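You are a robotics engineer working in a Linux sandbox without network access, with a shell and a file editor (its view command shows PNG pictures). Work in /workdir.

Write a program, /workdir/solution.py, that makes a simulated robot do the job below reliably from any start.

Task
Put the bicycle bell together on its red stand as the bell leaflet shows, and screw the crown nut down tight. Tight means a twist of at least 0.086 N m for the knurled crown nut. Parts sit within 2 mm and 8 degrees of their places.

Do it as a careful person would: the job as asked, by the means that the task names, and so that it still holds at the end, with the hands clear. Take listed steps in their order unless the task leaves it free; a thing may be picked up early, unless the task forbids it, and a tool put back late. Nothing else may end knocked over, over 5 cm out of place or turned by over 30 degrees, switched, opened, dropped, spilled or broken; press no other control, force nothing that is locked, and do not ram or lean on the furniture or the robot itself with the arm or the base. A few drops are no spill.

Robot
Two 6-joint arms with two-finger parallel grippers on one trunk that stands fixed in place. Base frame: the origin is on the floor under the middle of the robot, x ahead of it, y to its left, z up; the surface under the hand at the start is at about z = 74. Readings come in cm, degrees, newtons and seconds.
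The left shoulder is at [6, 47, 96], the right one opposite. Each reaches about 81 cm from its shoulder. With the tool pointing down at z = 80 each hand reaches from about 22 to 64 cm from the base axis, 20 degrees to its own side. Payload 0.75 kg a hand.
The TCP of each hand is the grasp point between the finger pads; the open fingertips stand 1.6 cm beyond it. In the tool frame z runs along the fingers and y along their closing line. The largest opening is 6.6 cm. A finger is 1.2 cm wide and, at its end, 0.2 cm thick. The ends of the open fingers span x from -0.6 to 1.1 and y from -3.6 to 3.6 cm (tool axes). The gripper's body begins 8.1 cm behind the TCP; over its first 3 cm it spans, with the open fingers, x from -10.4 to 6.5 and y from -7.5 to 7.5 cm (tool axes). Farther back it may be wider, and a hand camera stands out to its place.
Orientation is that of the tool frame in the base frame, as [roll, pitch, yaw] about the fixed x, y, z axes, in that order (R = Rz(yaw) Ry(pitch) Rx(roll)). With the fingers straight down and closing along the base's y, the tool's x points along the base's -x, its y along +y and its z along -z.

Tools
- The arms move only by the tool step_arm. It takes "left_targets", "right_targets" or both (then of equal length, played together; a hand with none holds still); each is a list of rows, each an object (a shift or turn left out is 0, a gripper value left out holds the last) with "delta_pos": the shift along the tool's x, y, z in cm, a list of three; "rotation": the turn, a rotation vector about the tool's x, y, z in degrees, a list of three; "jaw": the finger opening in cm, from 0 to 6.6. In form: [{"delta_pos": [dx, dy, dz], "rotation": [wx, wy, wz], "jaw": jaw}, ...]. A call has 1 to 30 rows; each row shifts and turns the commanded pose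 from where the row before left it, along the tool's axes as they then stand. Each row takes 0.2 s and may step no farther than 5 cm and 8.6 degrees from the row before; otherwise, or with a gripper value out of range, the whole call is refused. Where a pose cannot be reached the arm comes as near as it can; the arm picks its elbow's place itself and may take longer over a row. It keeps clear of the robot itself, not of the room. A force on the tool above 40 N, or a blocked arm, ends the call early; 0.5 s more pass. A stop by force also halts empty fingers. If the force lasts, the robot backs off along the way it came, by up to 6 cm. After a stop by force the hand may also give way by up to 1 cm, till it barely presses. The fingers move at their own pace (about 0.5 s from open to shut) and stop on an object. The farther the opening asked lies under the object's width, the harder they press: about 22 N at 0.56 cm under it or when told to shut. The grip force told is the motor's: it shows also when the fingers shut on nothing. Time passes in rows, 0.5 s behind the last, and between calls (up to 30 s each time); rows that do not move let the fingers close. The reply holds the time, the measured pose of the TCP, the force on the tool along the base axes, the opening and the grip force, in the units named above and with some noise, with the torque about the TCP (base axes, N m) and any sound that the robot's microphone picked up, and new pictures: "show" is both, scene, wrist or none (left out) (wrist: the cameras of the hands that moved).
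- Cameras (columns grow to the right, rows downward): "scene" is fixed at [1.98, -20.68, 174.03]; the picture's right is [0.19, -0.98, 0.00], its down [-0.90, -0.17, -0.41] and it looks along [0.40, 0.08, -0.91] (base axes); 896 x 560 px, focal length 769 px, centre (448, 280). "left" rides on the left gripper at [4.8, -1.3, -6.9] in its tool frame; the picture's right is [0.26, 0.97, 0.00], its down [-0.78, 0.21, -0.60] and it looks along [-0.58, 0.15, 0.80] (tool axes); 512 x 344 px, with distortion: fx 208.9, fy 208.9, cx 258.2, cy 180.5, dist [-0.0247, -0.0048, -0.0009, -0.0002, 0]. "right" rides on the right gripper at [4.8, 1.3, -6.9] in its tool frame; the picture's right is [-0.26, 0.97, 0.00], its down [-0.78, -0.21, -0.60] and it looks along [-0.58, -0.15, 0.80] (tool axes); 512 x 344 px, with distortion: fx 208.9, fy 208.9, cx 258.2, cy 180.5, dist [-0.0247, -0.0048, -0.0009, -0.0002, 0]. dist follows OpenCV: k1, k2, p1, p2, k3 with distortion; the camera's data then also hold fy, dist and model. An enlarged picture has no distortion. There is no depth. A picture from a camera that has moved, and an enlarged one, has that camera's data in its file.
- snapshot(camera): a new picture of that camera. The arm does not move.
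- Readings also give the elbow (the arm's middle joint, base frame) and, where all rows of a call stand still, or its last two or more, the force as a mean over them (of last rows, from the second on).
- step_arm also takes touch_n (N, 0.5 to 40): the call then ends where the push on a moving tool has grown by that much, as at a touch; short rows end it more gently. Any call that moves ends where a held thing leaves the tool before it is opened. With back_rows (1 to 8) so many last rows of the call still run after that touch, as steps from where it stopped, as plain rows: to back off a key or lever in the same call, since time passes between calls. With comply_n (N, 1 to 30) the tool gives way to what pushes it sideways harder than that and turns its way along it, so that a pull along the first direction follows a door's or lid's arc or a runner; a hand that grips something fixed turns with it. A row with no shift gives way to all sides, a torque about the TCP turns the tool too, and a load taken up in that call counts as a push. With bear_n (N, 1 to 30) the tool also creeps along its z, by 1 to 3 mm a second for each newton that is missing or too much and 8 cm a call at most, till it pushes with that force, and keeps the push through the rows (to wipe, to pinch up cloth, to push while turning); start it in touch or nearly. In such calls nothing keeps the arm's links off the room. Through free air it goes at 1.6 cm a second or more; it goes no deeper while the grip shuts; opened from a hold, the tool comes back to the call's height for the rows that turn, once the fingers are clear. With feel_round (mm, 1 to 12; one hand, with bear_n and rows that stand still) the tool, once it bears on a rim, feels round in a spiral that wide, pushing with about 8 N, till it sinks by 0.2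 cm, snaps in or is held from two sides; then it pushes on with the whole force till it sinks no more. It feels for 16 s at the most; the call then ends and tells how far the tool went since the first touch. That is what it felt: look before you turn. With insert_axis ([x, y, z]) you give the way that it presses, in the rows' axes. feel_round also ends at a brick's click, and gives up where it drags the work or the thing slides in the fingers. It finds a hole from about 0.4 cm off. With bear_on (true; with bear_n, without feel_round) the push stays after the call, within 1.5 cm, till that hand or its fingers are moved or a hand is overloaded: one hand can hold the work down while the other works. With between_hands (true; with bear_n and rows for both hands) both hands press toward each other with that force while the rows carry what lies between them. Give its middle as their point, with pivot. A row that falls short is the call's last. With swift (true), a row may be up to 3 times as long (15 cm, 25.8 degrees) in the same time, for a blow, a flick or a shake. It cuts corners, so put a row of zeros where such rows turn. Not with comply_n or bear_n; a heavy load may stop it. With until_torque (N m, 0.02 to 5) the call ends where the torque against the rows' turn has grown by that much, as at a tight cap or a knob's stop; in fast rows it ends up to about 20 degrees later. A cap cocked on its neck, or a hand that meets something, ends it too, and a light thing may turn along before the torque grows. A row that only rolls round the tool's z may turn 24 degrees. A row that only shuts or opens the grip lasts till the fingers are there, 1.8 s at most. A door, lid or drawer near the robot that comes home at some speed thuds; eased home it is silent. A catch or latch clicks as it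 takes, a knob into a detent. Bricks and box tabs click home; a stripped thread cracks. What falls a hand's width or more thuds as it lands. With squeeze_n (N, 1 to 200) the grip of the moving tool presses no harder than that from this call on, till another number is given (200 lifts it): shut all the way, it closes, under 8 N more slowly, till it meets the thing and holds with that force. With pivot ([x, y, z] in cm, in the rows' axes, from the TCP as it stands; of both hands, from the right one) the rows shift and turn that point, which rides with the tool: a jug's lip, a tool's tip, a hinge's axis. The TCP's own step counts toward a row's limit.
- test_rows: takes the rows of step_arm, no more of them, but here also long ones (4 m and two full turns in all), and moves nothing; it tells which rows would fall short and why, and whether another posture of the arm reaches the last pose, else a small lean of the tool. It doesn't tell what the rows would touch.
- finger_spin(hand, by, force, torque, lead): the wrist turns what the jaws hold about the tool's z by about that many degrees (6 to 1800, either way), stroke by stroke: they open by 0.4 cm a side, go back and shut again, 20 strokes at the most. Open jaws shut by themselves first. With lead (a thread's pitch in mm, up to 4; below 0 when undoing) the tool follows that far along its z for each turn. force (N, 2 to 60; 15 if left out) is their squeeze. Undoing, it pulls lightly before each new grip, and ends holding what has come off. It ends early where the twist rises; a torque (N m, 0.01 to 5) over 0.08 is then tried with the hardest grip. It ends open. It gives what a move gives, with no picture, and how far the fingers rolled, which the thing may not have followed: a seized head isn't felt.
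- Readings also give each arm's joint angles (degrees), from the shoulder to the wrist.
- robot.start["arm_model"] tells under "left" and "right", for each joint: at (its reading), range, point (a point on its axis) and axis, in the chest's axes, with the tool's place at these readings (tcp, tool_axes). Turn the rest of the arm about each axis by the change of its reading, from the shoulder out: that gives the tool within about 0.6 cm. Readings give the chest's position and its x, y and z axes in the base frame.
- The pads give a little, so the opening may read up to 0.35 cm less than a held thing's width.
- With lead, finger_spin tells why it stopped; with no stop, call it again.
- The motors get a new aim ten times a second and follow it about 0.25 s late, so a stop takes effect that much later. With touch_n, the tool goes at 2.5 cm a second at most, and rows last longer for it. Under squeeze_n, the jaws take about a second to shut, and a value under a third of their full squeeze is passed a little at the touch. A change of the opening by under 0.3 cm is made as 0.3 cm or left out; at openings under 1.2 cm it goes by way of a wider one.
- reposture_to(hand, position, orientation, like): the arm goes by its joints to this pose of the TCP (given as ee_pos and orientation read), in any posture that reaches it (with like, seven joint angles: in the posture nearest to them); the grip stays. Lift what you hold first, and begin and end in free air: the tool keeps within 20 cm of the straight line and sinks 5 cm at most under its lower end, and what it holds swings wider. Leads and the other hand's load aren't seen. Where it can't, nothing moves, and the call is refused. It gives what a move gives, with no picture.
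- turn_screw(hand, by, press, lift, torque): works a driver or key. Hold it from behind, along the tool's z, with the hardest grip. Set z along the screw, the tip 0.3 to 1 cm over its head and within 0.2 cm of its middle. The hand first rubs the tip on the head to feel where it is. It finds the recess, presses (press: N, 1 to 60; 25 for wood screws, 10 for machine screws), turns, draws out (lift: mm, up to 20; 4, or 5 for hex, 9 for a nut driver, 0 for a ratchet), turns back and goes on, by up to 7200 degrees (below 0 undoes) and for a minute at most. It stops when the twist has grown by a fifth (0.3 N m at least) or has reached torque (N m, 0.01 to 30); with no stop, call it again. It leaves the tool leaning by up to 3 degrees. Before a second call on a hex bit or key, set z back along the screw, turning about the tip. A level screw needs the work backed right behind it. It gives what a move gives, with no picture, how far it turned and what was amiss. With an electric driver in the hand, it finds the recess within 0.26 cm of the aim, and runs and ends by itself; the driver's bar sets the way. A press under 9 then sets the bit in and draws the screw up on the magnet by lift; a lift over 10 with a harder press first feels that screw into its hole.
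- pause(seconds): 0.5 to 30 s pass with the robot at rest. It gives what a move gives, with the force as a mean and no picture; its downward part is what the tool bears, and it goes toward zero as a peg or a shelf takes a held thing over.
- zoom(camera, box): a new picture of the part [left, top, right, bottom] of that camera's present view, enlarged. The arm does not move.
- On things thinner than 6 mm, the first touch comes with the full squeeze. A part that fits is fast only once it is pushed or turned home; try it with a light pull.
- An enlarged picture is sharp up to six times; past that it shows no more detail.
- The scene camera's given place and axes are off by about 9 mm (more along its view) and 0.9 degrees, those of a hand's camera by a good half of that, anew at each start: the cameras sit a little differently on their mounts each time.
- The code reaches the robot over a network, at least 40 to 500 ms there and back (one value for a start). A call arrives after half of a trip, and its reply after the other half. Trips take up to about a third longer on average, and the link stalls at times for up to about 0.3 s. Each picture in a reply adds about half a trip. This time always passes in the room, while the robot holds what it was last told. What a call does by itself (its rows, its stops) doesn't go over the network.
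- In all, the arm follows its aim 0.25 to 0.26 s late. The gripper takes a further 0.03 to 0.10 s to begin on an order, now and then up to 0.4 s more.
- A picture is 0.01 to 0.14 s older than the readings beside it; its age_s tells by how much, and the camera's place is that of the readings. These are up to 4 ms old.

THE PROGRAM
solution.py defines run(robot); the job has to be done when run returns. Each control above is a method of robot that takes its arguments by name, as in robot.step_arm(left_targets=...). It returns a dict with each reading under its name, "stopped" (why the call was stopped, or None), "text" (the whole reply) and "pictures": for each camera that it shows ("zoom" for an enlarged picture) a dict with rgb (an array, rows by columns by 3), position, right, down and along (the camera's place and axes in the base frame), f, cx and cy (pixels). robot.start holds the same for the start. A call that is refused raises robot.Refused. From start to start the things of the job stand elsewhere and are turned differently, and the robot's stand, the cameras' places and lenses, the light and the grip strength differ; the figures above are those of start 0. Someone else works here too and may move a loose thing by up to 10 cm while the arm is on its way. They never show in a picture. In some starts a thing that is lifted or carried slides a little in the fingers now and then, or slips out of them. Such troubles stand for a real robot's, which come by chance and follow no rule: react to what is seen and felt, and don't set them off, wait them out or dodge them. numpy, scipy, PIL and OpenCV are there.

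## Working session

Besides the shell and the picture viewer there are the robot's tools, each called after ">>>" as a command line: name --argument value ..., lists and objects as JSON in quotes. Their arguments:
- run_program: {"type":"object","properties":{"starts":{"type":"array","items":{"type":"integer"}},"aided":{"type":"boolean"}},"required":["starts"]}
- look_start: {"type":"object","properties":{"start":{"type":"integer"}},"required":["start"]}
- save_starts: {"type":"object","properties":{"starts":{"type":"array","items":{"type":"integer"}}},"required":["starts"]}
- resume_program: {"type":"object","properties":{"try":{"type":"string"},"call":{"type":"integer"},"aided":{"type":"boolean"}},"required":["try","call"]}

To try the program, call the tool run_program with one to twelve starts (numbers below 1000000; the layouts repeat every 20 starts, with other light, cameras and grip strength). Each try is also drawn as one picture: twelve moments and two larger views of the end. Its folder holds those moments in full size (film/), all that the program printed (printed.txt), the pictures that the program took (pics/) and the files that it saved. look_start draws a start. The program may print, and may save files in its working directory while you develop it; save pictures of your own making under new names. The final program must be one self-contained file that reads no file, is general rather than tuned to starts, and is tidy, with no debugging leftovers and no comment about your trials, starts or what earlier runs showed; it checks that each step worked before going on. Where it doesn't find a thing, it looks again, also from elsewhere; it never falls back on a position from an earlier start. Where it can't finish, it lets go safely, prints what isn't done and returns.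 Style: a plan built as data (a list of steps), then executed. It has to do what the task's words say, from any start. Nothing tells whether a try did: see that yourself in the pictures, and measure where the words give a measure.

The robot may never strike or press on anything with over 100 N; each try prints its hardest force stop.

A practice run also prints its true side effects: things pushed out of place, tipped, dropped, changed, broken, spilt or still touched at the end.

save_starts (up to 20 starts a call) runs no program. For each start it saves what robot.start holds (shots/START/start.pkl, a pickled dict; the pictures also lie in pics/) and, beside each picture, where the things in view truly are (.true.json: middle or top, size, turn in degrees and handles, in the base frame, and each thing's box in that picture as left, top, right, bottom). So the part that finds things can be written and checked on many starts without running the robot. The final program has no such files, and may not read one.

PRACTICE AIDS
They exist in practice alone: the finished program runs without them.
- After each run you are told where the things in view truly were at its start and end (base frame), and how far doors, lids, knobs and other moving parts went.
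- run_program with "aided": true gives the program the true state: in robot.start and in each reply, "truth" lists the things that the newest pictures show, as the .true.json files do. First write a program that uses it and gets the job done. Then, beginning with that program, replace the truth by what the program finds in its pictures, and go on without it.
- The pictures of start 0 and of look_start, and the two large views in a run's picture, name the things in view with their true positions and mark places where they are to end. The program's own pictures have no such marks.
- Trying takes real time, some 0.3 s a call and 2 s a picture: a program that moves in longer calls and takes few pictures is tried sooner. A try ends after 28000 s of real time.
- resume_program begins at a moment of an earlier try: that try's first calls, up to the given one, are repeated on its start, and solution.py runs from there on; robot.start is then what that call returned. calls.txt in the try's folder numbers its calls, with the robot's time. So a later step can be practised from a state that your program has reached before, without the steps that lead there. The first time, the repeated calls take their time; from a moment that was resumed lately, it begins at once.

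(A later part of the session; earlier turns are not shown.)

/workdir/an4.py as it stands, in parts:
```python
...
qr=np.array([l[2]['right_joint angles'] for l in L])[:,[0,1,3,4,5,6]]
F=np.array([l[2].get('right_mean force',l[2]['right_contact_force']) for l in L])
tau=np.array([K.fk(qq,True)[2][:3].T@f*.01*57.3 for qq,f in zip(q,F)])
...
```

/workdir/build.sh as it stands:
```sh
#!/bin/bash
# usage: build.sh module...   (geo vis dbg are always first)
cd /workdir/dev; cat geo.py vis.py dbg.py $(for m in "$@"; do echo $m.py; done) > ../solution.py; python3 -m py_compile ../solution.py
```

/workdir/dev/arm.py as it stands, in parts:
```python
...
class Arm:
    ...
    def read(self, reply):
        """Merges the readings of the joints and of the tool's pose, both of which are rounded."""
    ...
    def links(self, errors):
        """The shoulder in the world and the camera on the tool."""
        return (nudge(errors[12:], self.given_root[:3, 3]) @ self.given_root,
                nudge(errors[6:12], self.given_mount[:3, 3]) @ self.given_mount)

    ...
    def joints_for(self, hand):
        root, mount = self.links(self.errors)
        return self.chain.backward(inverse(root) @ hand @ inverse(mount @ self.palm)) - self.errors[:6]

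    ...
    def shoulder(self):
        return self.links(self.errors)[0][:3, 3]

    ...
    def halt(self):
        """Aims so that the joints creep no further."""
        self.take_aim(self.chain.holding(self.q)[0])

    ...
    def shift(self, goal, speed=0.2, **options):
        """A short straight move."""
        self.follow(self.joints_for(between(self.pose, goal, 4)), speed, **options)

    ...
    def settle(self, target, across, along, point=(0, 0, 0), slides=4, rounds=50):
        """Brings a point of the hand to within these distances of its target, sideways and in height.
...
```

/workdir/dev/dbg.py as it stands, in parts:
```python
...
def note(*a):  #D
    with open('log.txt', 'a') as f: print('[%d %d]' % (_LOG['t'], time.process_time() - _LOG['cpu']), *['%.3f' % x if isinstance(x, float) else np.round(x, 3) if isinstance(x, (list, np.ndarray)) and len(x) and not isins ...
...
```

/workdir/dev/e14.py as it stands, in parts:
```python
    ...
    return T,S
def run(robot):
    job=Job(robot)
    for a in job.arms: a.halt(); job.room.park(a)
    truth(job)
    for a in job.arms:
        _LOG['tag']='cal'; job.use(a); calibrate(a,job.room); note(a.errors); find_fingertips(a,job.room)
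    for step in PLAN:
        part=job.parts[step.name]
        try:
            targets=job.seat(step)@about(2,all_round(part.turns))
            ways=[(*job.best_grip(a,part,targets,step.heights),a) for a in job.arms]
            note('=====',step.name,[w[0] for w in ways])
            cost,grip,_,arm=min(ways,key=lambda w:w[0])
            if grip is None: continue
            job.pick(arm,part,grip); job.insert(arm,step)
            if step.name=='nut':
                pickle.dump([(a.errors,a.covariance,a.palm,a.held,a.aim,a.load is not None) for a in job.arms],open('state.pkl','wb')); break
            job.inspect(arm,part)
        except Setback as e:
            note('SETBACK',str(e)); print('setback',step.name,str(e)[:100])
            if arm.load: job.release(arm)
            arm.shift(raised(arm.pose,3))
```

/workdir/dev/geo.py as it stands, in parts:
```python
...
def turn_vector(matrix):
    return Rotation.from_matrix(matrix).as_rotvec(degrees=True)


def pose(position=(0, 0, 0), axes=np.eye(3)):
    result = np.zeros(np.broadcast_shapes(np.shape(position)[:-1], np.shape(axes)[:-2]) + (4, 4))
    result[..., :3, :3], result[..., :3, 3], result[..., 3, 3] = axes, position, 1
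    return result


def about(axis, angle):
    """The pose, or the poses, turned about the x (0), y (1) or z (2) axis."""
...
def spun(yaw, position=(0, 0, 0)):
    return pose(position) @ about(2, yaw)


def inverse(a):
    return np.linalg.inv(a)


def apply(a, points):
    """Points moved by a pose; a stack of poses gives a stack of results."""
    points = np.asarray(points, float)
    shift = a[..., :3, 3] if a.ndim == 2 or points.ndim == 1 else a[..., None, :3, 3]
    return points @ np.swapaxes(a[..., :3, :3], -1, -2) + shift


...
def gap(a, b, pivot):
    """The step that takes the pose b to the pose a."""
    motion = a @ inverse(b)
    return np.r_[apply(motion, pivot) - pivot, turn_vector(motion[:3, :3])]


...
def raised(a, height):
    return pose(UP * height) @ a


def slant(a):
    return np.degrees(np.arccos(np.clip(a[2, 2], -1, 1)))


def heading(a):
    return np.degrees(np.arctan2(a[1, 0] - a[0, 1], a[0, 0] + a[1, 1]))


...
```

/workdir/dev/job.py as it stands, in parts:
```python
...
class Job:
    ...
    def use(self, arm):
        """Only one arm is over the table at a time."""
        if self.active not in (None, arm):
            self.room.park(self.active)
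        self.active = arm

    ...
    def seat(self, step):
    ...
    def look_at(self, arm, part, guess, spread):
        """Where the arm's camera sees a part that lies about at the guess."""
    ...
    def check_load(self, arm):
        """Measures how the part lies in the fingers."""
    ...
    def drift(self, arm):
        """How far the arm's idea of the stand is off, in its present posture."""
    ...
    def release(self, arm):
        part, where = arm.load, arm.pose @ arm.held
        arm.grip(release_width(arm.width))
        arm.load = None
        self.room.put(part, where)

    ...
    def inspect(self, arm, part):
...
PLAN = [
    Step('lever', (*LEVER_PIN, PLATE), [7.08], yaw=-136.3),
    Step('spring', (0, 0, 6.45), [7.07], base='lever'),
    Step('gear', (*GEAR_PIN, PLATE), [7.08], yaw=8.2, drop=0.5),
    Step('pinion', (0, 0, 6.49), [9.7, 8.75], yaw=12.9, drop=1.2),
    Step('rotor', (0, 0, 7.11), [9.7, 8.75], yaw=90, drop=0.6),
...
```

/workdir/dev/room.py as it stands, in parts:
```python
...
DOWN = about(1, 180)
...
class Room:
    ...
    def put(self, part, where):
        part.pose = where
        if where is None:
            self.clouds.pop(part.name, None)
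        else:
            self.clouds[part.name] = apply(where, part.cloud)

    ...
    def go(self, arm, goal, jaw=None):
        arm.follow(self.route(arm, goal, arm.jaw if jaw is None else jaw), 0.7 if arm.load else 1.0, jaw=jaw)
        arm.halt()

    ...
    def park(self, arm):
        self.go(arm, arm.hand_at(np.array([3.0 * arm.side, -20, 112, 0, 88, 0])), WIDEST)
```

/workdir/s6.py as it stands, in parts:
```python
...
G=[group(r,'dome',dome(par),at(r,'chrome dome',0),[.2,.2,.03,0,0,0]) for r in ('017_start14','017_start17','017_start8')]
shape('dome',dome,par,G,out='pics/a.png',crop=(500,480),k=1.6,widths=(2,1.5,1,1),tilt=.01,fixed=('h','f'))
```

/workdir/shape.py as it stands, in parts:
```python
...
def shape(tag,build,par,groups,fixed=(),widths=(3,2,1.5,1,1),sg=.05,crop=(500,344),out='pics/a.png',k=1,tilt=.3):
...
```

```bash
cd /workdir && cat > sh.py <<'E'
# sheet of a run's s###.jpg overlays: sh.py run first last [cols] [scale]
import sys,cv2,numpy as np,glob
run=sys.argv[1]; F=sorted(glob.glob('runs/%s/s[0-9][0-9][0-9].jpg'%run))
idx=[]
for a in sys.argv[2].split(','):
    if '-' in a[1:]: i,j=a.split('-'); idx+=range(int(i),int(j)+1)
    else: idx.append(int(a))
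cols=int(sys.argv[3]) if len(sys.argv)>3 else 4; w=int(sys.argv[4]) if len(sys.argv)>4 else 480
ims=[]
for i in idx:
    if i>len(F): break
    im=cv2.imread(F[i-1 if i>0 else i]); im=(255*(im/255.)**.75).astype(np.uint8); im=cv2.resize(im,(w,w*346//512),interpolation=cv2.INTER_AREA)
    cv2.putText(im,'s%d'%i,(4,im.shape[0]-6),0,.5,(255,255,0),1,cv2.LINE_AA); ims.append(im)
ims+=[np.zeros_like(ims[0])]*(-len(ims)%cols)
cv2.imwrite('pics/a.png',np.vstack([np.hstack(ims[i:i+cols]) for i in range(0,len(ims),cols)])); print(len(F))
E
python3 sh.py 019_start1 29-52; ls -la --time-style=full-iso runs/019_start1/{s001.jpg,log.txt,state.pkl}
```

```text
124
-rw-r--r-- 1 agent agent 16870 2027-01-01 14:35:56.606743514 +0000 runs/019_start1/log.txt
-rw-r--r-- 1 agent agent 97407 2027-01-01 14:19:55.737331306 +0000 runs/019_start1/s001.jpg
-rw-r--r-- 1 agent agent  6528 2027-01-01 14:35:56.608257024 +0000 runs/019_start1/state.pkl
```

View /workdir/pics/a.png

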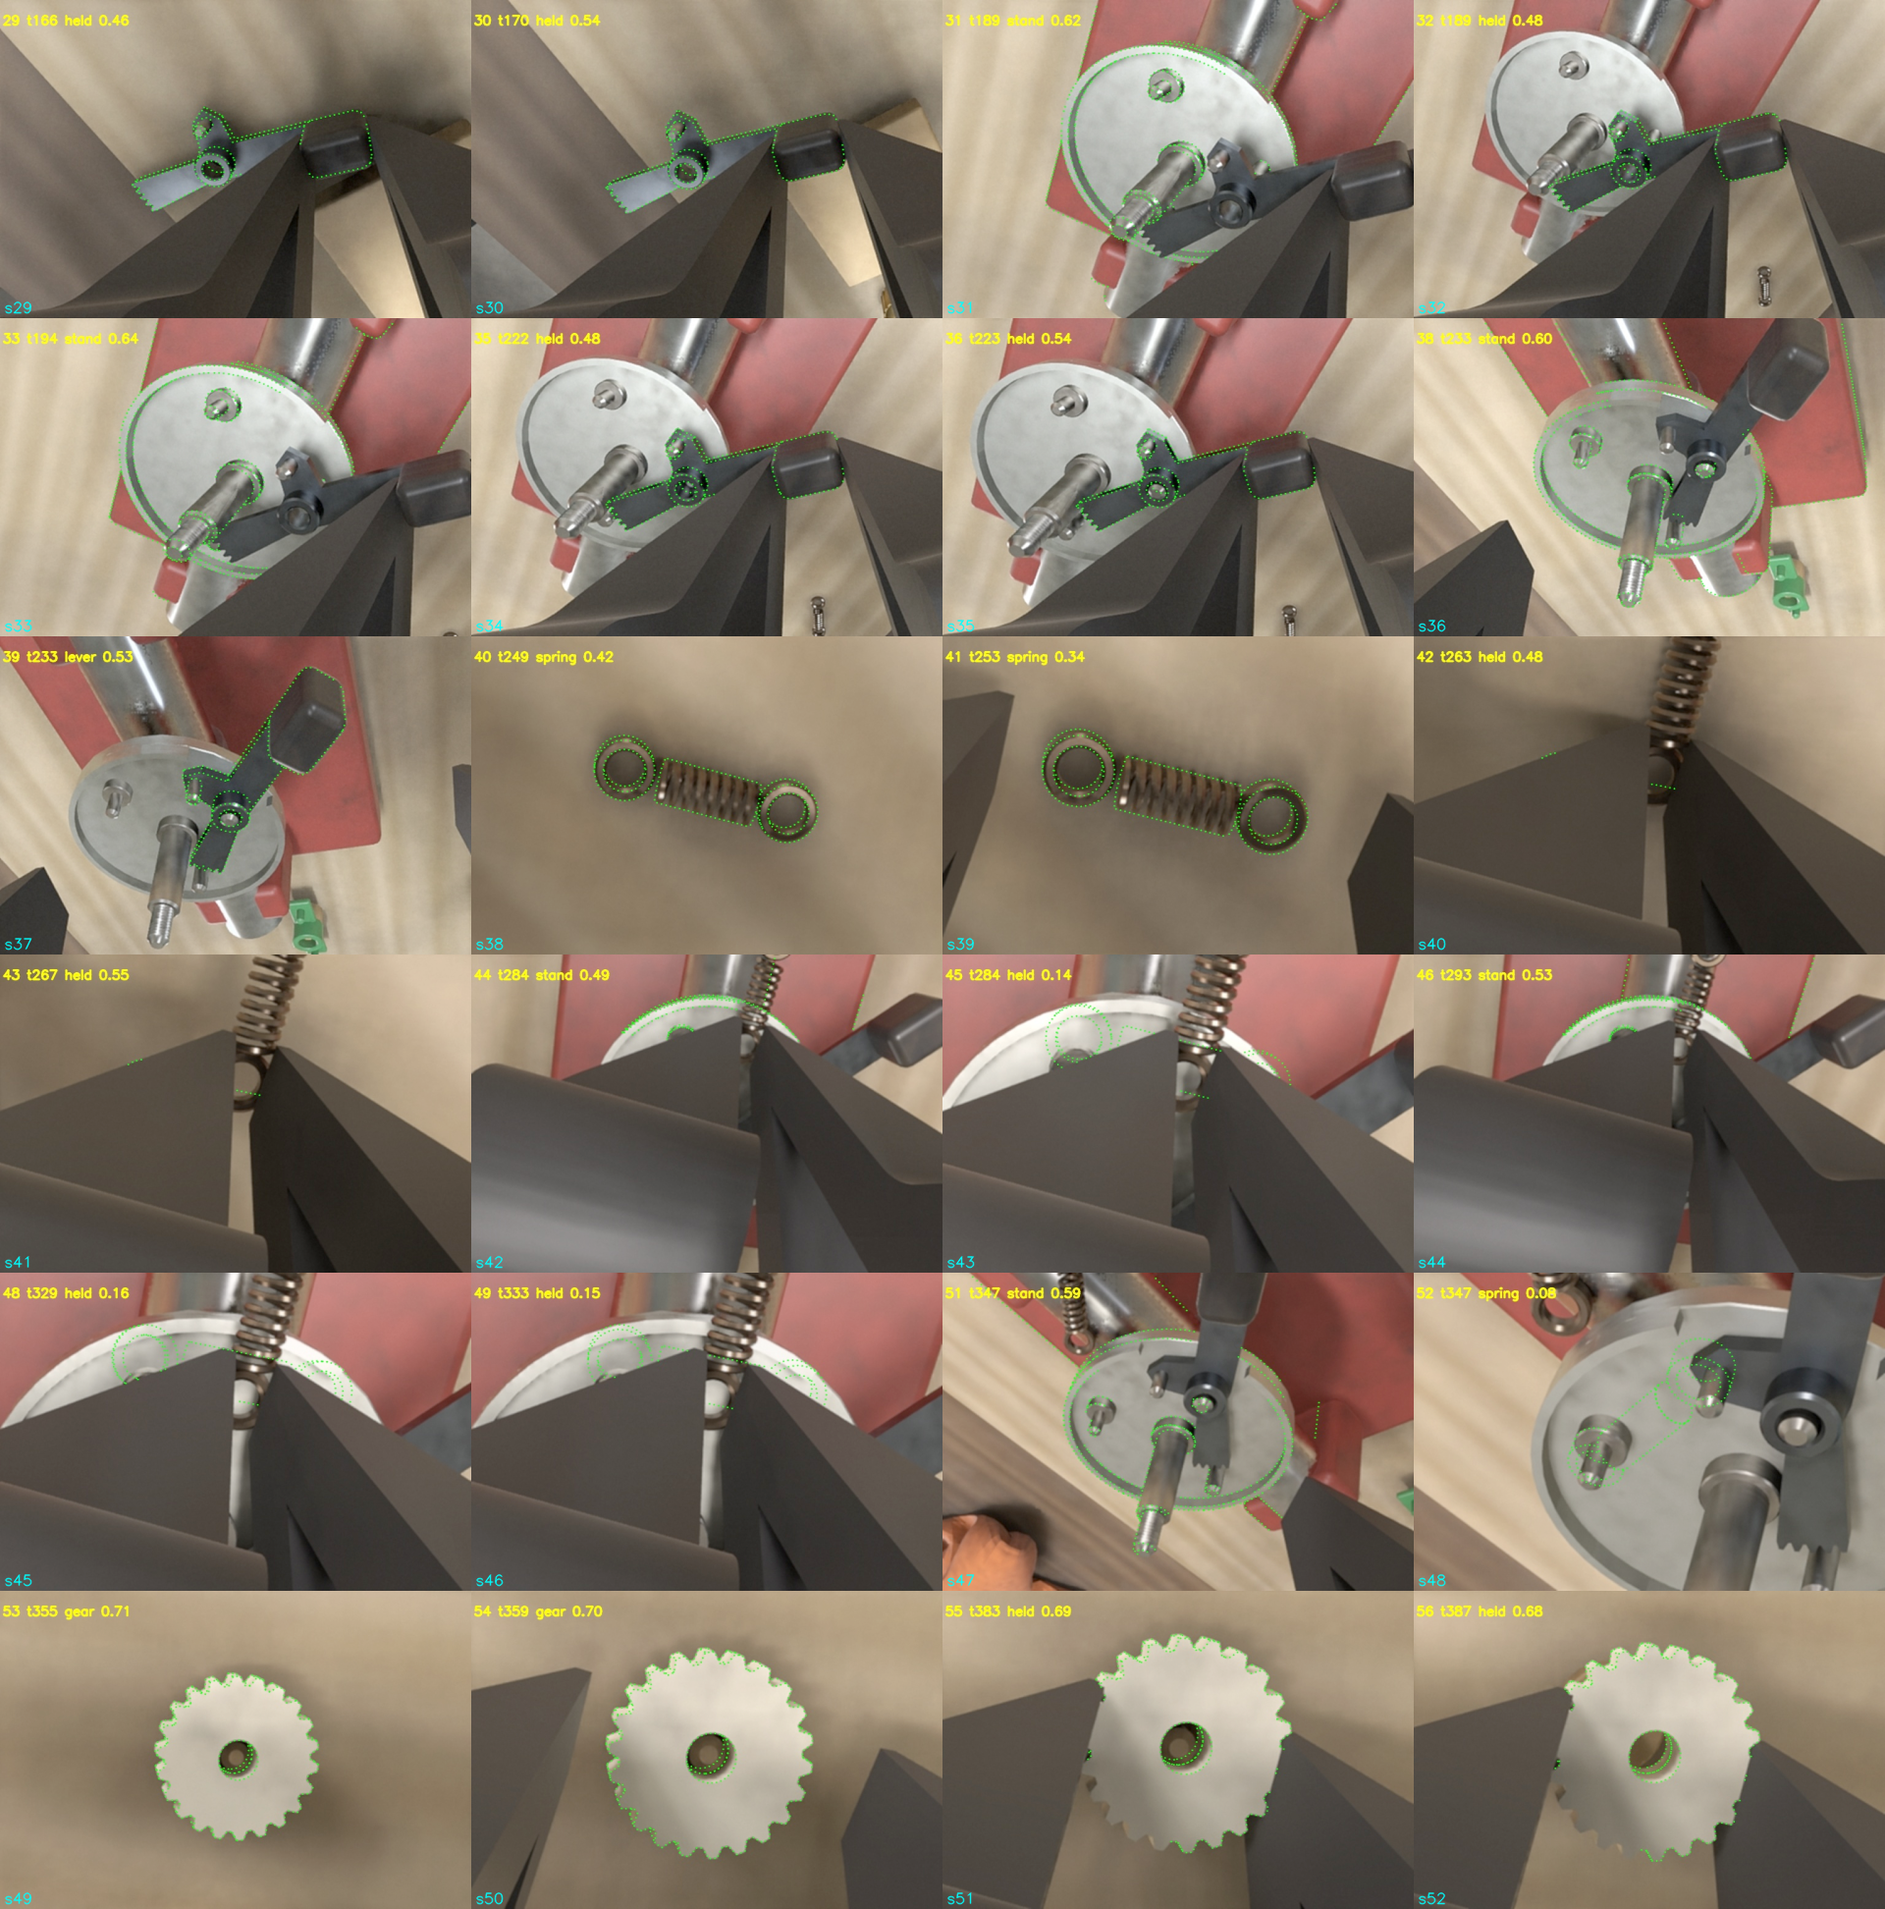

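```bash
cd /workdir && python3 sh.py 019_start1 56-59,67-70,78-81,88-91,100-103
```

```text
124
```

View /workdir/pics/a.png

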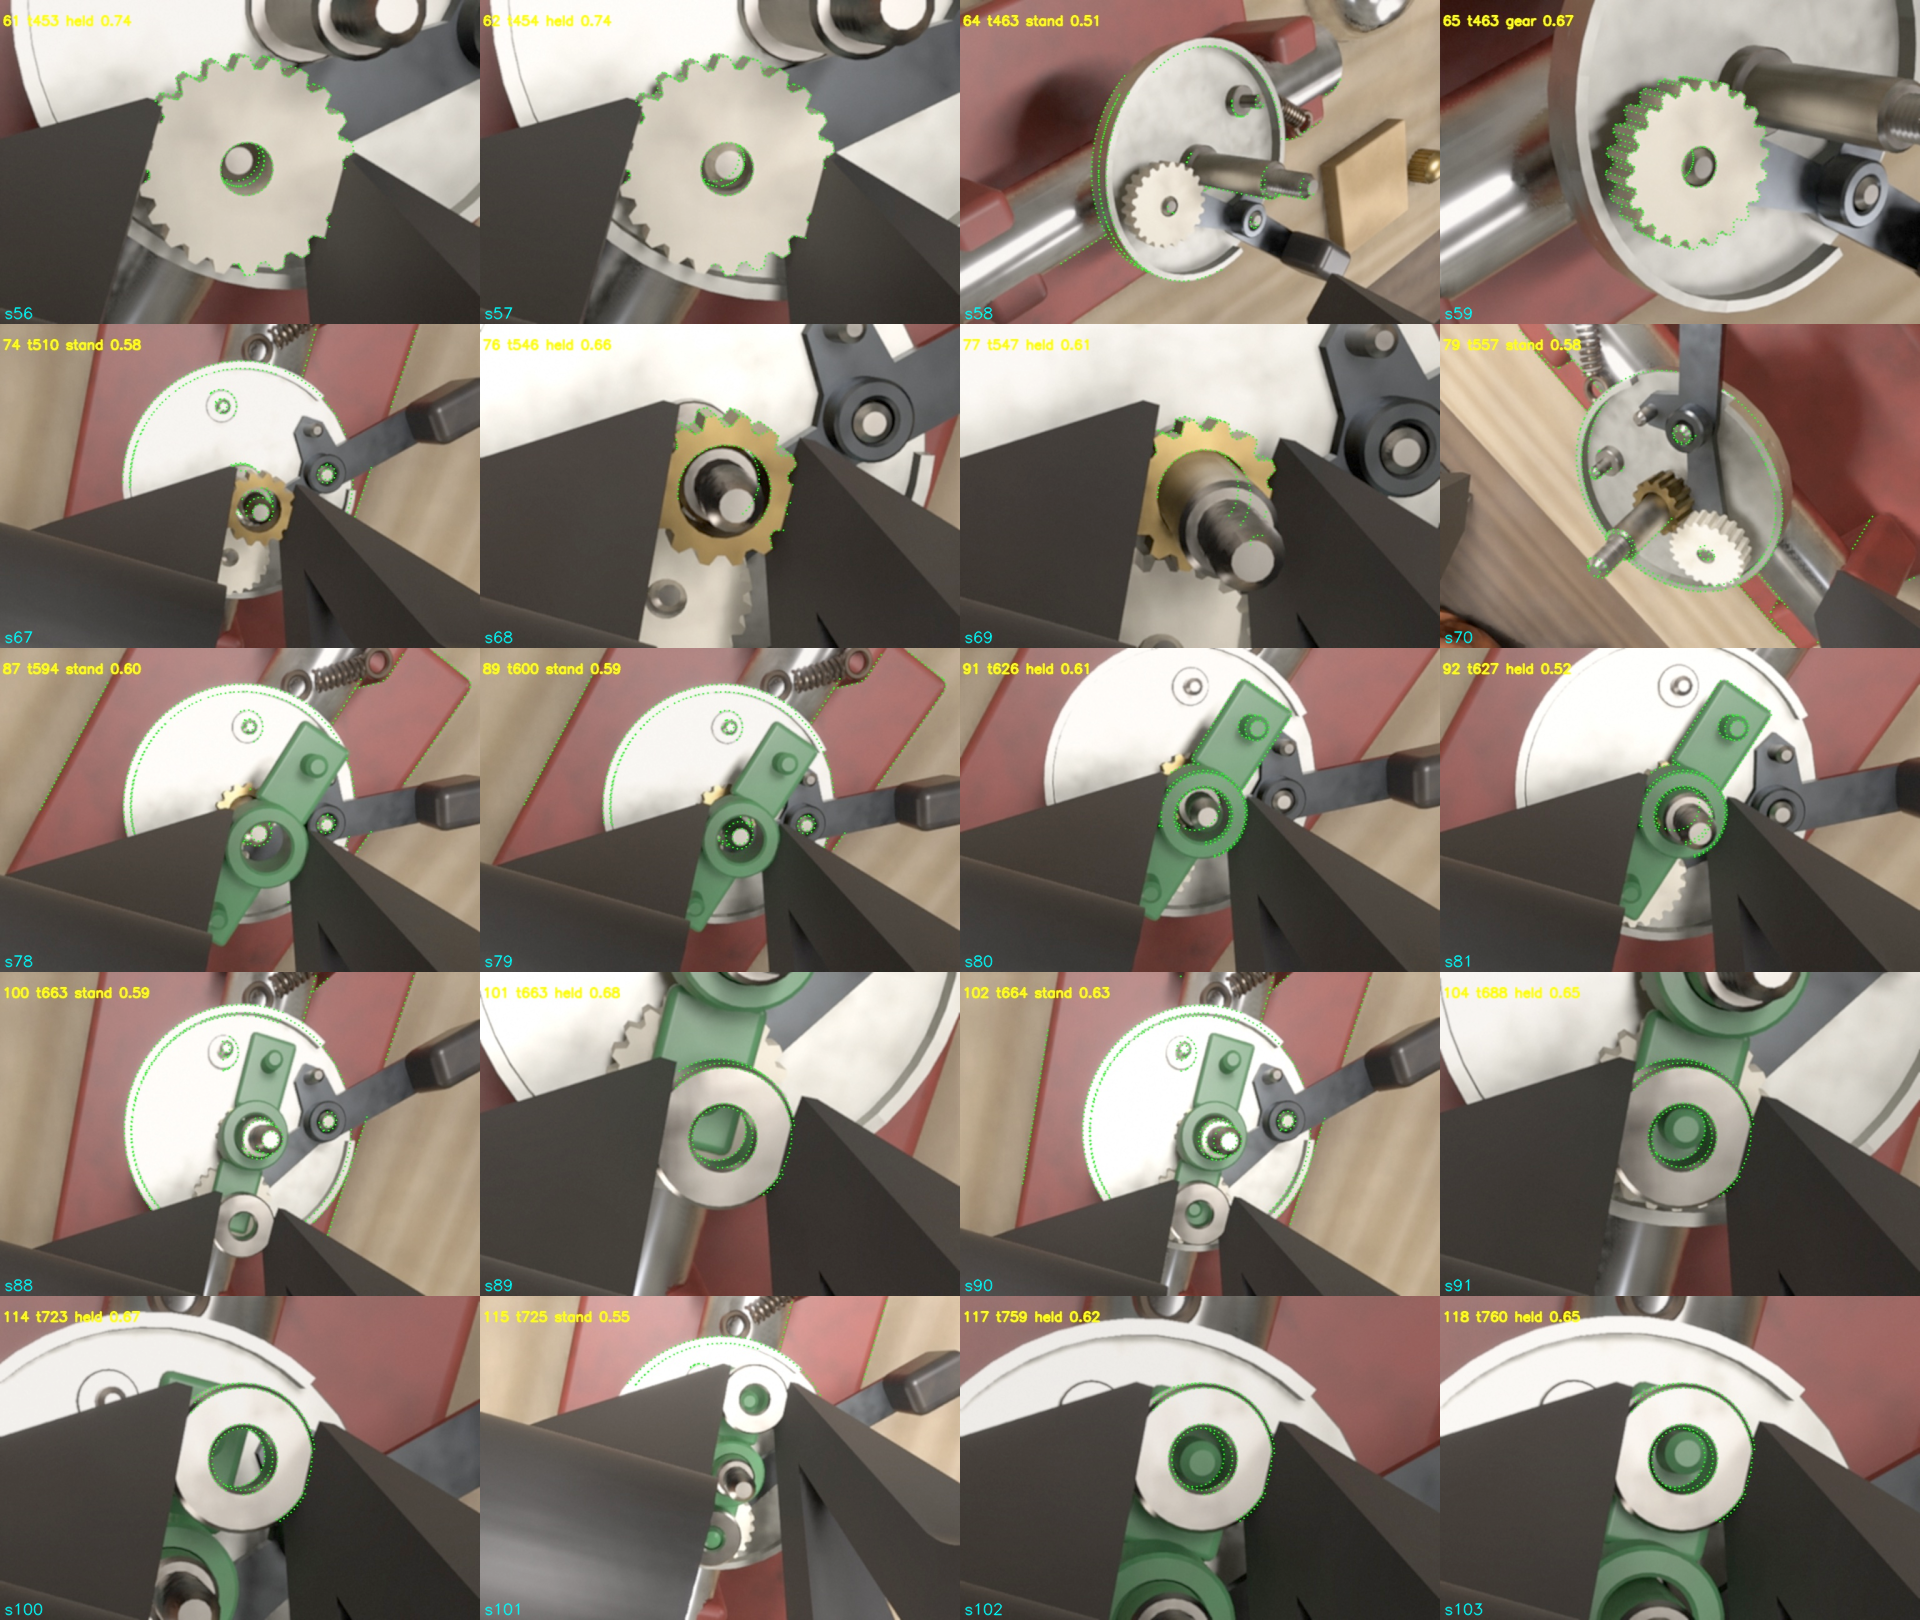

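```bash
cd /workdir
tail -3 runs/019_start1/calls.txt
python3 - <<'E'
s=open('/workdir/dev/e14.py').read()
open('/workdir/dev/ex.py','w').write(s[:s.index('def run(robot):')]+'''
def restore(robot,start,run):
    class R: pass
    R.start=pickle.load(open('/workdir/shots/%d/start.pkl'%start,'rb'))
    job=Job(R); job.robot=robot; r=robot.pause(seconds=.5)
    for a,(e,c,p,h,aim,ld) in zip(job.arms,pickle.load(open('/workdir/runs/%s/state.pkl'%run,'rb'))):
        a.robot=robot; a.errors,a.covariance,a.palm,a.held,a.aim=e,c,p,h,aim; a.read(r)
        if ld: a.load=job.parts['nut']; a.width=1.6; job.active=a
    for step in PLAN[:-1]:
        p=job.parts[step.name]; job.room.put(p,job.seat(step)); job.fitted.append(p)
    return job
def tr(r,*names):
    for t in r.get('truth',[]):
        if any(n in t['name'] for n in names): note('      truth',{k:v for k,v in t.items() if k not in('box','size')})
''')
E
cat > dev/e15.py <<'E'
def nutlook(job,arm,z):
    nut=job.parts['nut']; d=job.drift(arm)
    best=max((job.look_at(arm,nut,d@spun(y,(0,0,z)),(.02,.02,.15,1,1,5)) for y in (0,)),key=lambda m:m.score)
    w=inverse(d)@best.pose; note('NUT',w[:3,3],heading(w),slant(w),best.score); return w,d
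def run(robot):
    job=restore(robot,1,'019_start1'); arm=job.active; nut=arm.load
    tr(robot.step_arm(left_targets=[{}],show='right'),'')
    g=arm.pose; mouth=apply(arm.held,nut.mouth); note('z',apply(g,mouth))
    for k in range(1,4):
        arm.settle(raised(g,-.12*k),.06,.03,mouth,slides=0,rounds=10); job.check_load(arm); note('z',apply(arm.pose@arm.held,nut.mouth),arm.reply['right_contact_force'])
    job.release(arm); arm.shift(raised(arm.pose,2)); job.room.put(nut,pose((0,0,9.4))); job.fitted.append(nut)
    job.inspect(arm,nut); tr(robot.step_arm(left_targets=[{}],show='right'),'nut')
    arm=job.arms[0]; job.use(arm); z=nut.pose[2,3]
    root,mount=arm.links(arm.errors); tool=inverse(mount@arm.palm); note('tool in hand',tool[:3,3],turn_vector(tool[:3,:3]))
    out=np.degrees(np.arctan2(-arm.shoulder[1],-arm.shoulder[0]))
    def hand(z,tilt,spin): return pose((0,0,z))@about(2,out)@about(1,-tilt)@DOWN@about(2,spin)@pose((0,0,-1.6))@inverse(tool)
    for tilt in range(0,30):
        if arm.joints_for(hand(z+.25,tilt,0))[2]>42: break
    h=hand(z+.25,tilt,-45); note('tilt',tilt,arm.joints_for(h))
    job.room.go(arm,raised(h,2),2.6); w,d=nutlook(job,arm,z)
    arm.shift(raised(d@h,.3)); arm.settle(d@h,.05,.06)
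    for k,by in enumerate((90,360,720,1800,1800)):
        q=arm.q; r=robot.finger_spin(hand='left',by=by,force=12,lead=.8,torque=.13); arm.read(r); note('SPIN',by,r['text'][:900].replace('\n',' | '))
        note('q',q,arm.q,gap(arm.pose,d@h,h[:3,3]),arm.jaw); arm.halt()
        w,d=nutlook(job,arm,z); z=w[2,3]; tr(robot.step_arm(right_targets=[{}],show='left'),'nut','dome')
        h=hand(z+.25,tilt,-45); arm.shift(d@h,.6,jaw=2.6); arm.settle(d@h,.06,.08)
    arm.shift(raised(arm.pose,3)); job.room.park(arm)
E
./build.sh arm kit room cal job ex e15
```

```text
554 913.7 s pause
555 915.9 s pause
556 916.1 s zoom
```

>>> resume_program --try "019_start1" --call 556 --aided true

```text
start 1: the program crashed; ended at 918 s after 2 calls; force stops 0; side effects: bl crown is still touched; picture: runs/020_start1/film.png
truly, at the start (base frame, cm): thumb lever middle [33.0, -8.2, 75.6], turned 31.0 degrees; return spring middle [33.9, 8.1, 75.2], turned -58.0 degrees; white gear middle [35.5, 12.5, 75.9], turned -90.0 degrees; brass pinion middle [35.5, 20.0, 76.0], turned -90.0 degrees; green rotor middle [43.5, 13.5, 76.2], turned -90.0 degrees; striker ring middle [43.8, 21.0, 75.9], turned -90.0 degrees; striker ring middle [50.6, 21.0, 75.9], turned -90.0 degrees; chrome dome middle [44.9, -13.0, 76.0], turned 166.0 degrees; knurled crown nut middle [34.7, -16.4, 75.5], turned -27.0 degrees; bell stand middle [44.0, 1.0, 79.7], turned -90.0 degrees; bell board middle [43.0, 1.0, 75.1], turned -90.0 degrees; bell leaflet middle [70.0, -26.5, 87.3], turned -90.0 degrees; folded orange t-shirt middle [72.5, 29.2, 77.1], turned -89.0 degrees
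truly, at the end (base frame, cm): thumb lever middle [41.5, -0.3, 81.8], turned -93.0 degrees; return spring middle [43.6, -2.7, 80.5], turned -132.0 degrees; white gear middle [43.9, 2.5, 81.5], turned 24.0 degrees; brass pinion middle [44.0, 1.0, 81.7], turned 90.0 degrees; green rotor middle [44.0, 1.0, 82.5], turned -90.0 degrees; striker ring middle [44.0, 2.5, 82.5], turned -68.0 degrees; striker ring middle [44.0, -0.5, 82.5], turned -66.0 degrees; chrome dome middle [44.0, 1.0, 82.7], turned 91.0 degrees; knurled crown nut middle [44.0, 1.0, 84.9], turned 162.0 degrees; bell stand middle [44.0, 1.0, 79.7], turned -90.0 degrees; bell board middle [43.0, 1.0, 75.1], turned -90.0 degrees; orange t-shirt middle [73.7, 6.5, 76.6], its own corners (two of the hem, then the upper outer ends) [[71.4, 12.0, 74.6], [76.1, 9.5, 74.2], [70.3, 5.6, 74.1], [88.3, 6.7, 74.7]], the middle of its top edge [77.5, 2.6, 74.2], 20% lying open; bell leaflet middle [70.0, -26.5, 87.3], turned -90.0 degrees; folded orange t-shirt middle [72.5, 29.2, 77.1], turned -89.0 degrees; folded orange t-shirt middle [73.0, 29.8, 75.0], turned -91.0 degrees
Traceback (most recent call last):
  File "solution.py", line 1232, in run
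    tr(robot.step_arm(left_targets=[{}],show='right'),'')
       ~~~~~~~~~~~~~~^^^^^^^^^^^^^^^^^^^^^^^^^^^^^^^^
Refused: show must be both, scene, wrist or none
```

```bash
cd /workdir && sed -i "s/robot.step_arm(left_targets=\[{}\],show='right')/robot.snapshot(camera='right')/g; s/robot.step_arm(right_targets=\[{}\],show='left')/robot.snapshot(camera='left')/g" dev/e15.py && ./build.sh arm kit room cal job ex e15
```

```text
(no output)
```

>>> resume_program --try "019_start1" --call 556 --aided true

```text
start 1: the program ran to its end; ended at 1304 s after 126 calls; force stops 0; side effects: none; picture: runs/021_start1/film.png
truly, at the start (base frame, cm): thumb lever middle [33.0, -8.2, 75.6], turned 31.0 degrees; return spring middle [33.9, 8.1, 75.2], turned -58.0 degrees; white gear middle [35.5, 12.5, 75.9], turned -90.0 degrees; brass pinion middle [35.5, 20.0, 76.0], turned -90.0 degrees; green rotor middle [43.5, 13.5, 76.2], turned -90.0 degrees; striker ring middle [43.8, 21.0, 75.9], turned -90.0 degrees; striker ring middle [50.6, 21.0, 75.9], turned -90.0 degrees; chrome dome middle [44.9, -13.0, 76.0], turned 166.0 degrees; knurled crown nut middle [34.7, -16.4, 75.5], turned -27.0 degrees; bell stand middle [44.0, 1.0, 79.7], turned -90.0 degrees; bell board middle [43.0, 1.0, 75.1], turned -90.0 degrees; bell leaflet middle [70.0, -26.5, 87.3], turned -90.0 degrees; folded orange t-shirt middle [72.5, 29.2, 77.1], turned -89.0 degrees
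truly, at the end (base frame, cm): thumb lever middle [41.5, -0.3, 81.8], turned -93.0 degrees; return spring middle [43.6, -2.7, 80.5], turned -132.0 degrees; chrome dome middle [44.0, 1.0, 82.7], turned 157.0 degrees; knurled crown nut middle [44.0, 1.0, 84.7], turned 61.0 degrees; cage nut middle [54.0, -51.5, 76.1], turned -90.0 degrees; cage nut middle [54.0, -58.0, 76.1], turned -90.0 degrees; worn pulley middle [55.0, -65.5, 76.1], turned -90.0 degrees; dust shield middle [60.5, -51.5, 75.9], turned -90.0 degrees; dust shield middle [60.5, -58.0, 75.9], turned -90.0 degrees
```

```bash
cd /workdir && cat runs/021_start1/log.txt | cut -c1-1100
```

```text
[0 0]       truth {'name': 'thumb lever', 'centre': [41.5, -0.3, 81.8], 'yaw': -93.0, 'tilt': 2, 'foot_top_z': [81.0, 82.7]}
[0 0]       truth {'name': 'return spring', 'centre': [43.6, -2.7, 80.5], 'yaw': -132.0, 'tilt': 9, 'foot_top_z': [80.1, 81.0]}
[0 0]       truth {'name': 'chrome dome', 'centre': [44.0, 1.0, 82.7], 'yaw': 91.0, 'tilt': 1, 'foot_top_z': [81.6, 83.8]}
[0 0]       truth {'name': 'knurled crown nut', 'centre': [44.0, 1.0, 84.9], 'yaw': 162.0, 'tilt': 0, 'foot_top_z': [84.3, 85.5]}
[0 0]       truth {'name': 'bell stand', 'centre': [44.0, 1.0, 79.7], 'yaw': -90.0, 'tilt': 0, 'foot_top_z': [74.9, 84.6]}
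[0 0]       truth {'name': 'bell board', 'centre': [43.0, 1.0, 75.1], 'yaw': -90.0, 'tilt': 0, 'foot_top_z': [74.0, 76.3]}
[0 0]       truth {'name': 'orange t-shirt', 'centre': [73.7, 6.5, 76.6], 'corners': [[60.3, 5.8, 76.9], [77.2, -4.9, 74.3], [88.6, 7.8, 74.8], [70.3, 18.9, 74.6]], 'top_z': 82.0, 'own_corners': [[71.4, 12.0, 74.6], [76.1, 9.5, 74.2], [70.3, 5.6, 74.1], [88.3, 6.7, 74.7]], 'lies_open': 0.2, 'neck': [77.5, 2.6, 74.2]}
[0 0]       truth {'name': 'bell leaflet', 'centre': [70.0, -26.5, 87.3], 'yaw': -90.0, 'tilt': 0, 'foot_top_z': [74.0, 100.5]}
[0 0]       truth {'name': 'folded orange t-shirt', 'centre': [72.5, 29.2, 77.1], 'yaw': -89.0, 'tilt': 0, 'foot_top_z': [76.1, 78.1]}
[0 0]       truth {'name': 'folded orange t-shirt', 'centre': [73.0, 29.8, 75.0], 'yaw': -91.0, 'tilt': 0, 'foot_top_z': [74.0, 76.1]}
[0 0] z [-0.001 -0.042  9.458]
[933 0]    settled 9 slides left 0 aims 5 s 15 [-0.017 -0.03  -0.094 -0.118 -0.035  0.072]
[933 0] held nut 0.649 [-0.009  0.     0.026 -0.013 -0.083 -0.04 ] jaw 1.550 8.000
[933 0] z [ 0.014 -0.013  9.405] [-4.  -4.2  2.5]
[948 0]    settled 9 slides left 0 aims 5 s 15 [-0.033 -0.084 -0.075 -0.359  0.149  0.055]
[948 0] held nut 0.640 [-0.011 -0.005 -0.124  0.019 -0.109  0.019] jaw 1.550 7.600
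[948 0] z [ 0.013 -0.005  9.38 ] [-1.1 -0.9  3.9]
[965 0]    settled 9 slides left 0 aims 4 s 16 [-0.034 -0.086 -0.139 -0.428  0.106  0.125]
[965 0] held nut 0.645 [ 0.02   0.001 -0.067  0.024 -0.082 -0.006] jaw 1.550 7.800
[965 0] z [0.013 0.002 9.395] [-0.9  0.3  5.1]
[974 1] drift 0.509 196.400 [ 0.015  0.033 -0.005  0.008  0.056 -0.012]
[974 1] look nut 0.527 [ 0.     0.014  0.007  0.077  0.029 -0.226]
[974 1] INSPECT nut 0.527 [ 0.     0.015  0.007  0.077  0.029 -0.226]
[974 1]       truth {'name': 'knurled crown nut', 'centre': [44.0, 1.0, 84.9], 'yaw': 162.0, 'tilt': 0, 'foot_top_z': [84.3, 85.5]}
[982 1] tool in hand [-0.342 -0.011 -1.707] [-0.187  0.452 -0.308]
[982 1] tilt 7 [-50.037  52.523  44.279  -0.736  77.022 -41.375]
[989 1] drift 0.674 101.000 [ 0.05  -0.024  0.025 -0.009 -0.044 -0.116]
[989 1] look nut 0.593 [-0.023  0.034 -0.109 -0.292  0.29  -0.473]
[989 1] NUT [-0.027  0.031  9.297] -0.472 0.412 0.593
[1000 1]    settled 5 slides left 3 aims 1 s 8 [ 0.015  0.012 -0.011 -0.013 -0.036  0.23 ]
[1000 1] SPIN 90 t: 1008.6 | left_ee_pos: [43.95, 1.26, 86.04] | left_orientation: [176.0, 4.5, 81.7] | left_contact_force: [4.6, -4.9, 2.0] | left_mean force: [5.46, -5.72, 2.65] | left_moment: [0.15, 0.25, 0.02] | left_width: 2.54 | left_grip_force: 0.1 | left_joint angles: [50.1, 53.1, 0.0, 43.3, 0.7, 77.6, -48.3] | left_elbow: [23.71, 25.9, 109.3] | right_ee_pos: [31.29, -48.26, 105.37] | right_orientation: [-179.9, 0.1, 176.7] | right_contact_force: [1.2, 0.2, 1.3] | right_mean force: [1.41, 0.28, 1.36] | right_moment: [-0.02, 0.04, -0.03] | right_width: 6.59 | right_grip_force: 0.0 | right_joint angles: [-2.8, -20.0, 0.0, 111.7, -0.1, 88.3, 0.5] | right_elbow: [1.3, -46.79, 126.22] | chest position: [-0.01, -0.01, 96.01] | chest axes: [[1.0, 0.0, 0.0], [0.0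, 1.0, 0.0], [0.0, 0.0, 1.0]] | fingers rolled: 90.0 | strokes: 2
[1000 1] q [-50.023  52.676  43.917  -0.773  77.229 -41.008] [-50.083  53.087  43.338  -0.712  77.636  48.252] [  0.401   0.261  -0.103   7.047  -8.137 -88.911] 2.540
[1009 2] drift 0.669 63.000 [ 0.032 -0.021  0.011 -0.003  0.054 -0.114]
[1009 2] look nut 0.546 [-0.042  0.002 -0.142 -0.076  0.017 -1.195]
[1009 2] NUT [-0.042  0.001  9.264] -1.195 0.077 0.546
[1009 2]       truth {'name': 'chrome dome', 'centre': [44.0, 1.0, 82.7], 'yaw': 91.0, 'tilt': 1, 'foot_top_z': [81.6, 83.8]}
[1009 2]       truth {'name': 'knurled crown nut', 'centre': [44.0, 1.0, 84.9], 'yaw': 71.0, 'tilt': 0, 'foot_top_z': [84.2, 85.5]}
[1009 2]       truth {'name': 'cage nut', 'centre': [54.0, -51.5, 76.1], 'yaw': -90.0, 'tilt': 0, 'foot_top_z': [75.7, 76.6]}
[1009 2]       truth {'name': 'cage nut', 'centre': [54.0, -58.0, 76.1], 'yaw': -90.0, 'tilt': 0, 'foot_top_z': [75.7, 76.6]}
[1022 2]    settled 3 slides left 3 aims 1 s 4 [-0.027  0.025  0.011  0.061  0.129 -0.062]
[1022 2] SPIN 360 t: 1052.3 | left_ee_pos: [43.87, 1.38, 85.38] | left_orientation: [179.8, -7.4, -45.7] | left_contact_force: [-6.3, 9.5, -0.5] | left_moment: [-0.33, -0.13, 0.03] | left_width: 1.5 | left_grip_force: 9.7 | left_joint angles: [50.4, 51.3, 0.0, 48.1, -0.5, 73.2, -175.2] | left_elbow: [23.31, 26.11, 110.11] | right_ee_pos: [31.26, -48.26, 105.35] | right_orientation: [-179.9, 0.1, 176.7] | right_contact_force: [-0.1, 0.4, -0.1] | right_moment: [0.01, 0.02, -0.02] | right_width: 6.59 | right_grip_force: 0.0 | right_joint angles: [-2.8, -20.1, 0.0, 111.8, -0.1, 88.3, 0.4] | right_elbow: [1.3, -46.79, 126.22] | chest position: [-0.01, -0.01, 96.01] | chest axes: [[1.0, 0.0, 0.0], [0.0, 1.0, 0.0], [0.0, 0.0, 1.0]] | fingers rolled: 193.0 | strokes: 5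 | stopped: the arm has no room for the strokes
[1022 2] q [-50.023  52.706  44.209  -0.727  76.811 -41.31 ] [-50.448  51.313  48.122   0.459  73.206 175.184] [  0.552  -0.267  -0.511 -13.089  13.005 141.6  ] 1.500
[1053 2] drift 0.688 125.000 [-0.017  0.018  0.058 -0.045 -0.101 -0.278]
[1053 2] look nut 0.571 [ 0.019 -0.014 -0.025 -0.106  0.031  4.964]
[1053 2] NUT [ 0.019 -0.015  9.239] 4.965 0.100 0.571
[1053 2]       truth {'name': 'chrome dome', 'centre': [44.0, 1.0, 82.7], 'yaw': 71.0, 'tilt': 1, 'foot_top_z': [81.6, 83.9]}
[1053 2]       truth {'name': 'knurled crown nut', 'centre': [44.0, 1.0, 84.8], 'yaw': -121.0, 'tilt': 0, 'foot_top_z': [84.2, 85.4]}
[1053 2]       truth {'name': 'cage nut', 'centre': [54.0, -51.5, 76.1], 'yaw': -90.0, 'tilt': 0, 'foot_top_z': [75.7, 76.6]}
[1053 2]       truth {'name': 'cage nut', 'centre': [54.0, -58.0, 76.1], 'yaw': -90.0, 'tilt': 0, 'foot_top_z': [75.7, 76.6]}
[1086 2]    settled 3 slides left 3 aims 1 s 4 [-0.044  0.007  0.01   0.012  0.156  0.102]
[1086 2] SPIN 720 t: 1116.7 | left_ee_pos: [43.97, 1.27, 85.37] | left_orientation: [179.9, -7.7, -45.8] | left_contact_force: [5.5, -3.6, 1.5] | left_moment: [0.05, 0.21, 0.02] | left_width: 1.5 | left_grip_force: 9.9 | left_joint angles: [50.4, 51.4, 0.0, 47.9, -0.5, 72.9, -175.3] | left_elbow: [23.3, 26.1, 110.01] | right_ee_pos: [31.26, -48.25, 105.36] | right_orientation: [-179.9, 0.1, 176.8] | right_contact_force: [-0.1, -0.1, 0.4] | right_moment: [0.0, 0.0, 0.0] | right_width: 6.59 | right_grip_force: 0.2 | right_joint angles: [-2.8, -20.1, 0.0, 111.8, -0.1, 88.3, 0.4] | right_elbow: [1.3, -46.79, 126.22] | chest position: [-0.01, -0.01, 96.01] | chest axes: [[1.0, 0.0, 0.0], [0.0, 1.0, 0.0], [0.0, 0.0, 1.0]] | fingers rolled: 193.0 | strokes: 5 | stopped: the arm has no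 room for the strokes
[1086 2] q [-50.055  52.325  44.905  -0.617  76.386 -41.025] [-50.452  51.432  47.946   0.497  72.933 175.278] [  0.646  -0.33   -0.552 -13.635  13.33  141.582] 1.500
[1117 3] drift 0.748 133.000 [-0.01   0.001  0.053 -0.04  -0.097 -0.258]
[1117 3] look nut 0.538 [ 0.016 -0.021 -0.054 -0.211  0.026  6.753]
[1117 3] NUT [ 0.016 -0.023  9.185] 6.754 0.201 0.538
[1117 3]       truth {'name': 'chrome dome', 'centre': [44.0, 1.0, 82.7], 'yaw': 104.0, 'tilt': 1, 'foot_top_z': [81.6, 83.8]}
[1117 3]       truth {'name': 'knurled crown nut', 'centre': [44.0, 1.0, 84.8], 'yaw': 61.0, 'tilt': 0, 'foot_top_z': [84.2, 85.4]}
[1117 3]       truth {'name': 'cage nut', 'centre': [54.0, -51.5, 76.1], 'yaw': -90.0, 'tilt': 0, 'foot_top_z': [75.7, 76.6]}
[1117 3]       truth {'name': 'cage nut', 'centre': [54.0, -58.0, 76.1], 'yaw': -90.0, 'tilt': 0, 'foot_top_z': [75.7, 76.6]}
[1168 3]    settled 11 slides left 4 aims 2 s 21 [-0.028  0.014  0.068 -0.396 -0.124  0.268]
[1168 3] SPIN 1800 t: 1197.1 | left_ee_pos: [44.02, 1.22, 86.21] | left_orientation: [-179.9, -6.0, -45.9] | left_contact_force: [5.5, -5.2, 0.6] | left_moment: [0.16, 0.23, 0.02] | left_width: 1.5 | left_grip_force: 9.8 | left_joint angles: [50.5, 53.3, 0.0, 42.7, -0.6, 78.1, -175.4] | left_elbow: [23.62, 25.68, 109.2] | right_ee_pos: [31.25, -48.25, 105.36] | right_orientation: [-179.9, 0.1, 176.8] | right_contact_force: [0.1, 1.1, 0.3] | right_moment: [-0.03, 0.0, 0.02] | right_width: 6.59 | right_grip_force: 0.1 | right_joint angles: [-2.8, -20.1, 0.0, 111.8, -0.1, 88.3, 0.4] | right_elbow: [1.3, -46.79, 126.22] | chest position: [-0.01, -0.01, 96.01] | chest axes: [[1.0, 0.0, 0.0], [0.0, 1.0, 0.0], [0.0, 0.0, 1.0]] | fingers rolled: 193.0 | strokes: 5 | stopped: the arm has no room for the strokes
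[1168 3] q [-50.087  53.05   43.7    -0.586  77.364 -40.913] [-50.483  53.255  42.69    0.59   78.107 175.369] [  0.663  -0.354   0.327 -11.782  11.976 141.795] 1.500
[1198 3] drift 0.671 145.000 [-0.011  0.01   0.06  -0.046 -0.097 -0.255]
[1198 4] look nut 0.546 [ 0.02  -0.011 -0.036 -0.217 -0.025  6.115]
[1198 4] NUT [ 0.021 -0.013  9.148] 6.116 0.209 0.546
[1198 4]       truth {'name': 'chrome dome', 'centre': [44.0, 1.0, 82.7], 'yaw': 121.0, 'tilt': 0, 'foot_top_z': [81.6, 83.8]}
[1198 4]       truth {'name': 'knurled crown nut', 'centre': [44.0, 1.0, 84.7], 'yaw': -120.0, 'tilt': 0, 'foot_top_z': [84.1, 85.4]}
[1198 4]       truth {'name': 'cage nut', 'centre': [54.0, -51.5, 76.1], 'yaw': -90.0, 'tilt': 0, 'foot_top_z': [75.7, 76.6]}
[1198 4]       truth {'name': 'cage nut', 'centre': [54.0, -58.0, 76.1], 'yaw': -90.0, 'tilt': 0, 'foot_top_z': [75.7, 76.6]}
[1231 4]    settled 3 slides left 3 aims 1 s 4 [-0.019 -0.013  0.035  0.153  0.043 -0.016]
[1231 4] SPIN 1800 t: 1262.0 | left_ee_pos: [43.91, 1.35, 85.38] | left_orientation: [179.6, -7.4, -45.6] | left_contact_force: [-6.4, 9.6, 0.5] | left_moment: [-0.25, -0.09, 0.03] | left_width: 1.5 | left_grip_force: 9.6 | left_joint angles: [50.4, 51.4, 0.0, 47.9, -0.2, 73.2, -175.3] | left_elbow: [23.31, 26.09, 110.1] | right_ee_pos: [31.25, -48.25, 105.36] | right_orientation: [-179.9, 0.1, 176.8] | right_contact_force: [-0.9, -0.3, 0.8] | right_moment: [0.01, 0.01, 0.0] | right_width: 6.59 | right_grip_force: 0.0 | right_joint angles: [-2.8, -20.1, 0.0, 111.8, -0.1, 88.3, 0.4] | right_elbow: [1.3, -46.79, 126.22] | chest position: [-0.01, -0.01, 96.01] | chest axes: [[1.0, 0.0, -0.0001], [0.0, 1.0, 0.0], [0.0001, 0.0, 1.0]] | fingers rolled: 193.0 | strokes: 5 | stopped: the arm has no room for the strokes
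[1231 4] q [-49.998  52.263  45.247  -0.792  76.071 -41.089] [-50.359  51.412  47.94    0.205  73.236 175.269] [  0.573  -0.262  -0.458 -13.151  13.445 141.782] 1.500
[1262 4] drift 0.715 114.000 [-0.021  0.036  0.05  -0.036 -0.089 -0.282]
[1262 4] look nut 0.528 [ 0.016 -0.019 -0.036  0.07  -0.017  6.961]
[1262 4] NUT [ 0.016 -0.018  9.113] 6.961 0.084 0.528
[1262 4]       truth {'name': 'chrome dome', 'centre': [44.0, 1.0, 82.7], 'yaw': 105.0, 'tilt': 0, 'foot_top_z': [81.6, 83.8]}
[1262 4]       truth {'name': 'knurled crown nut', 'centre': [44.0, 1.0, 84.7], 'yaw': 61.0, 'tilt': 0, 'foot_top_z': [84.1, 85.3]}
[1262 4]       truth {'name': 'cage nut', 'centre': [54.0, -51.5, 76.1], 'yaw': -90.0, 'tilt': 0, 'foot_top_z': [75.7, 76.6]}
[1262 4]       truth {'name': 'cage nut', 'centre': [54.0, -58.0, 76.1], 'yaw': -90.0, 'tilt': 0, 'foot_top_z': [75.7, 76.6]}
[1294 4]    settled 2 slides left 3 aims 1 s 1 [ 0.031 -0.003  0.054 -0.103  0.01   0.245]
```

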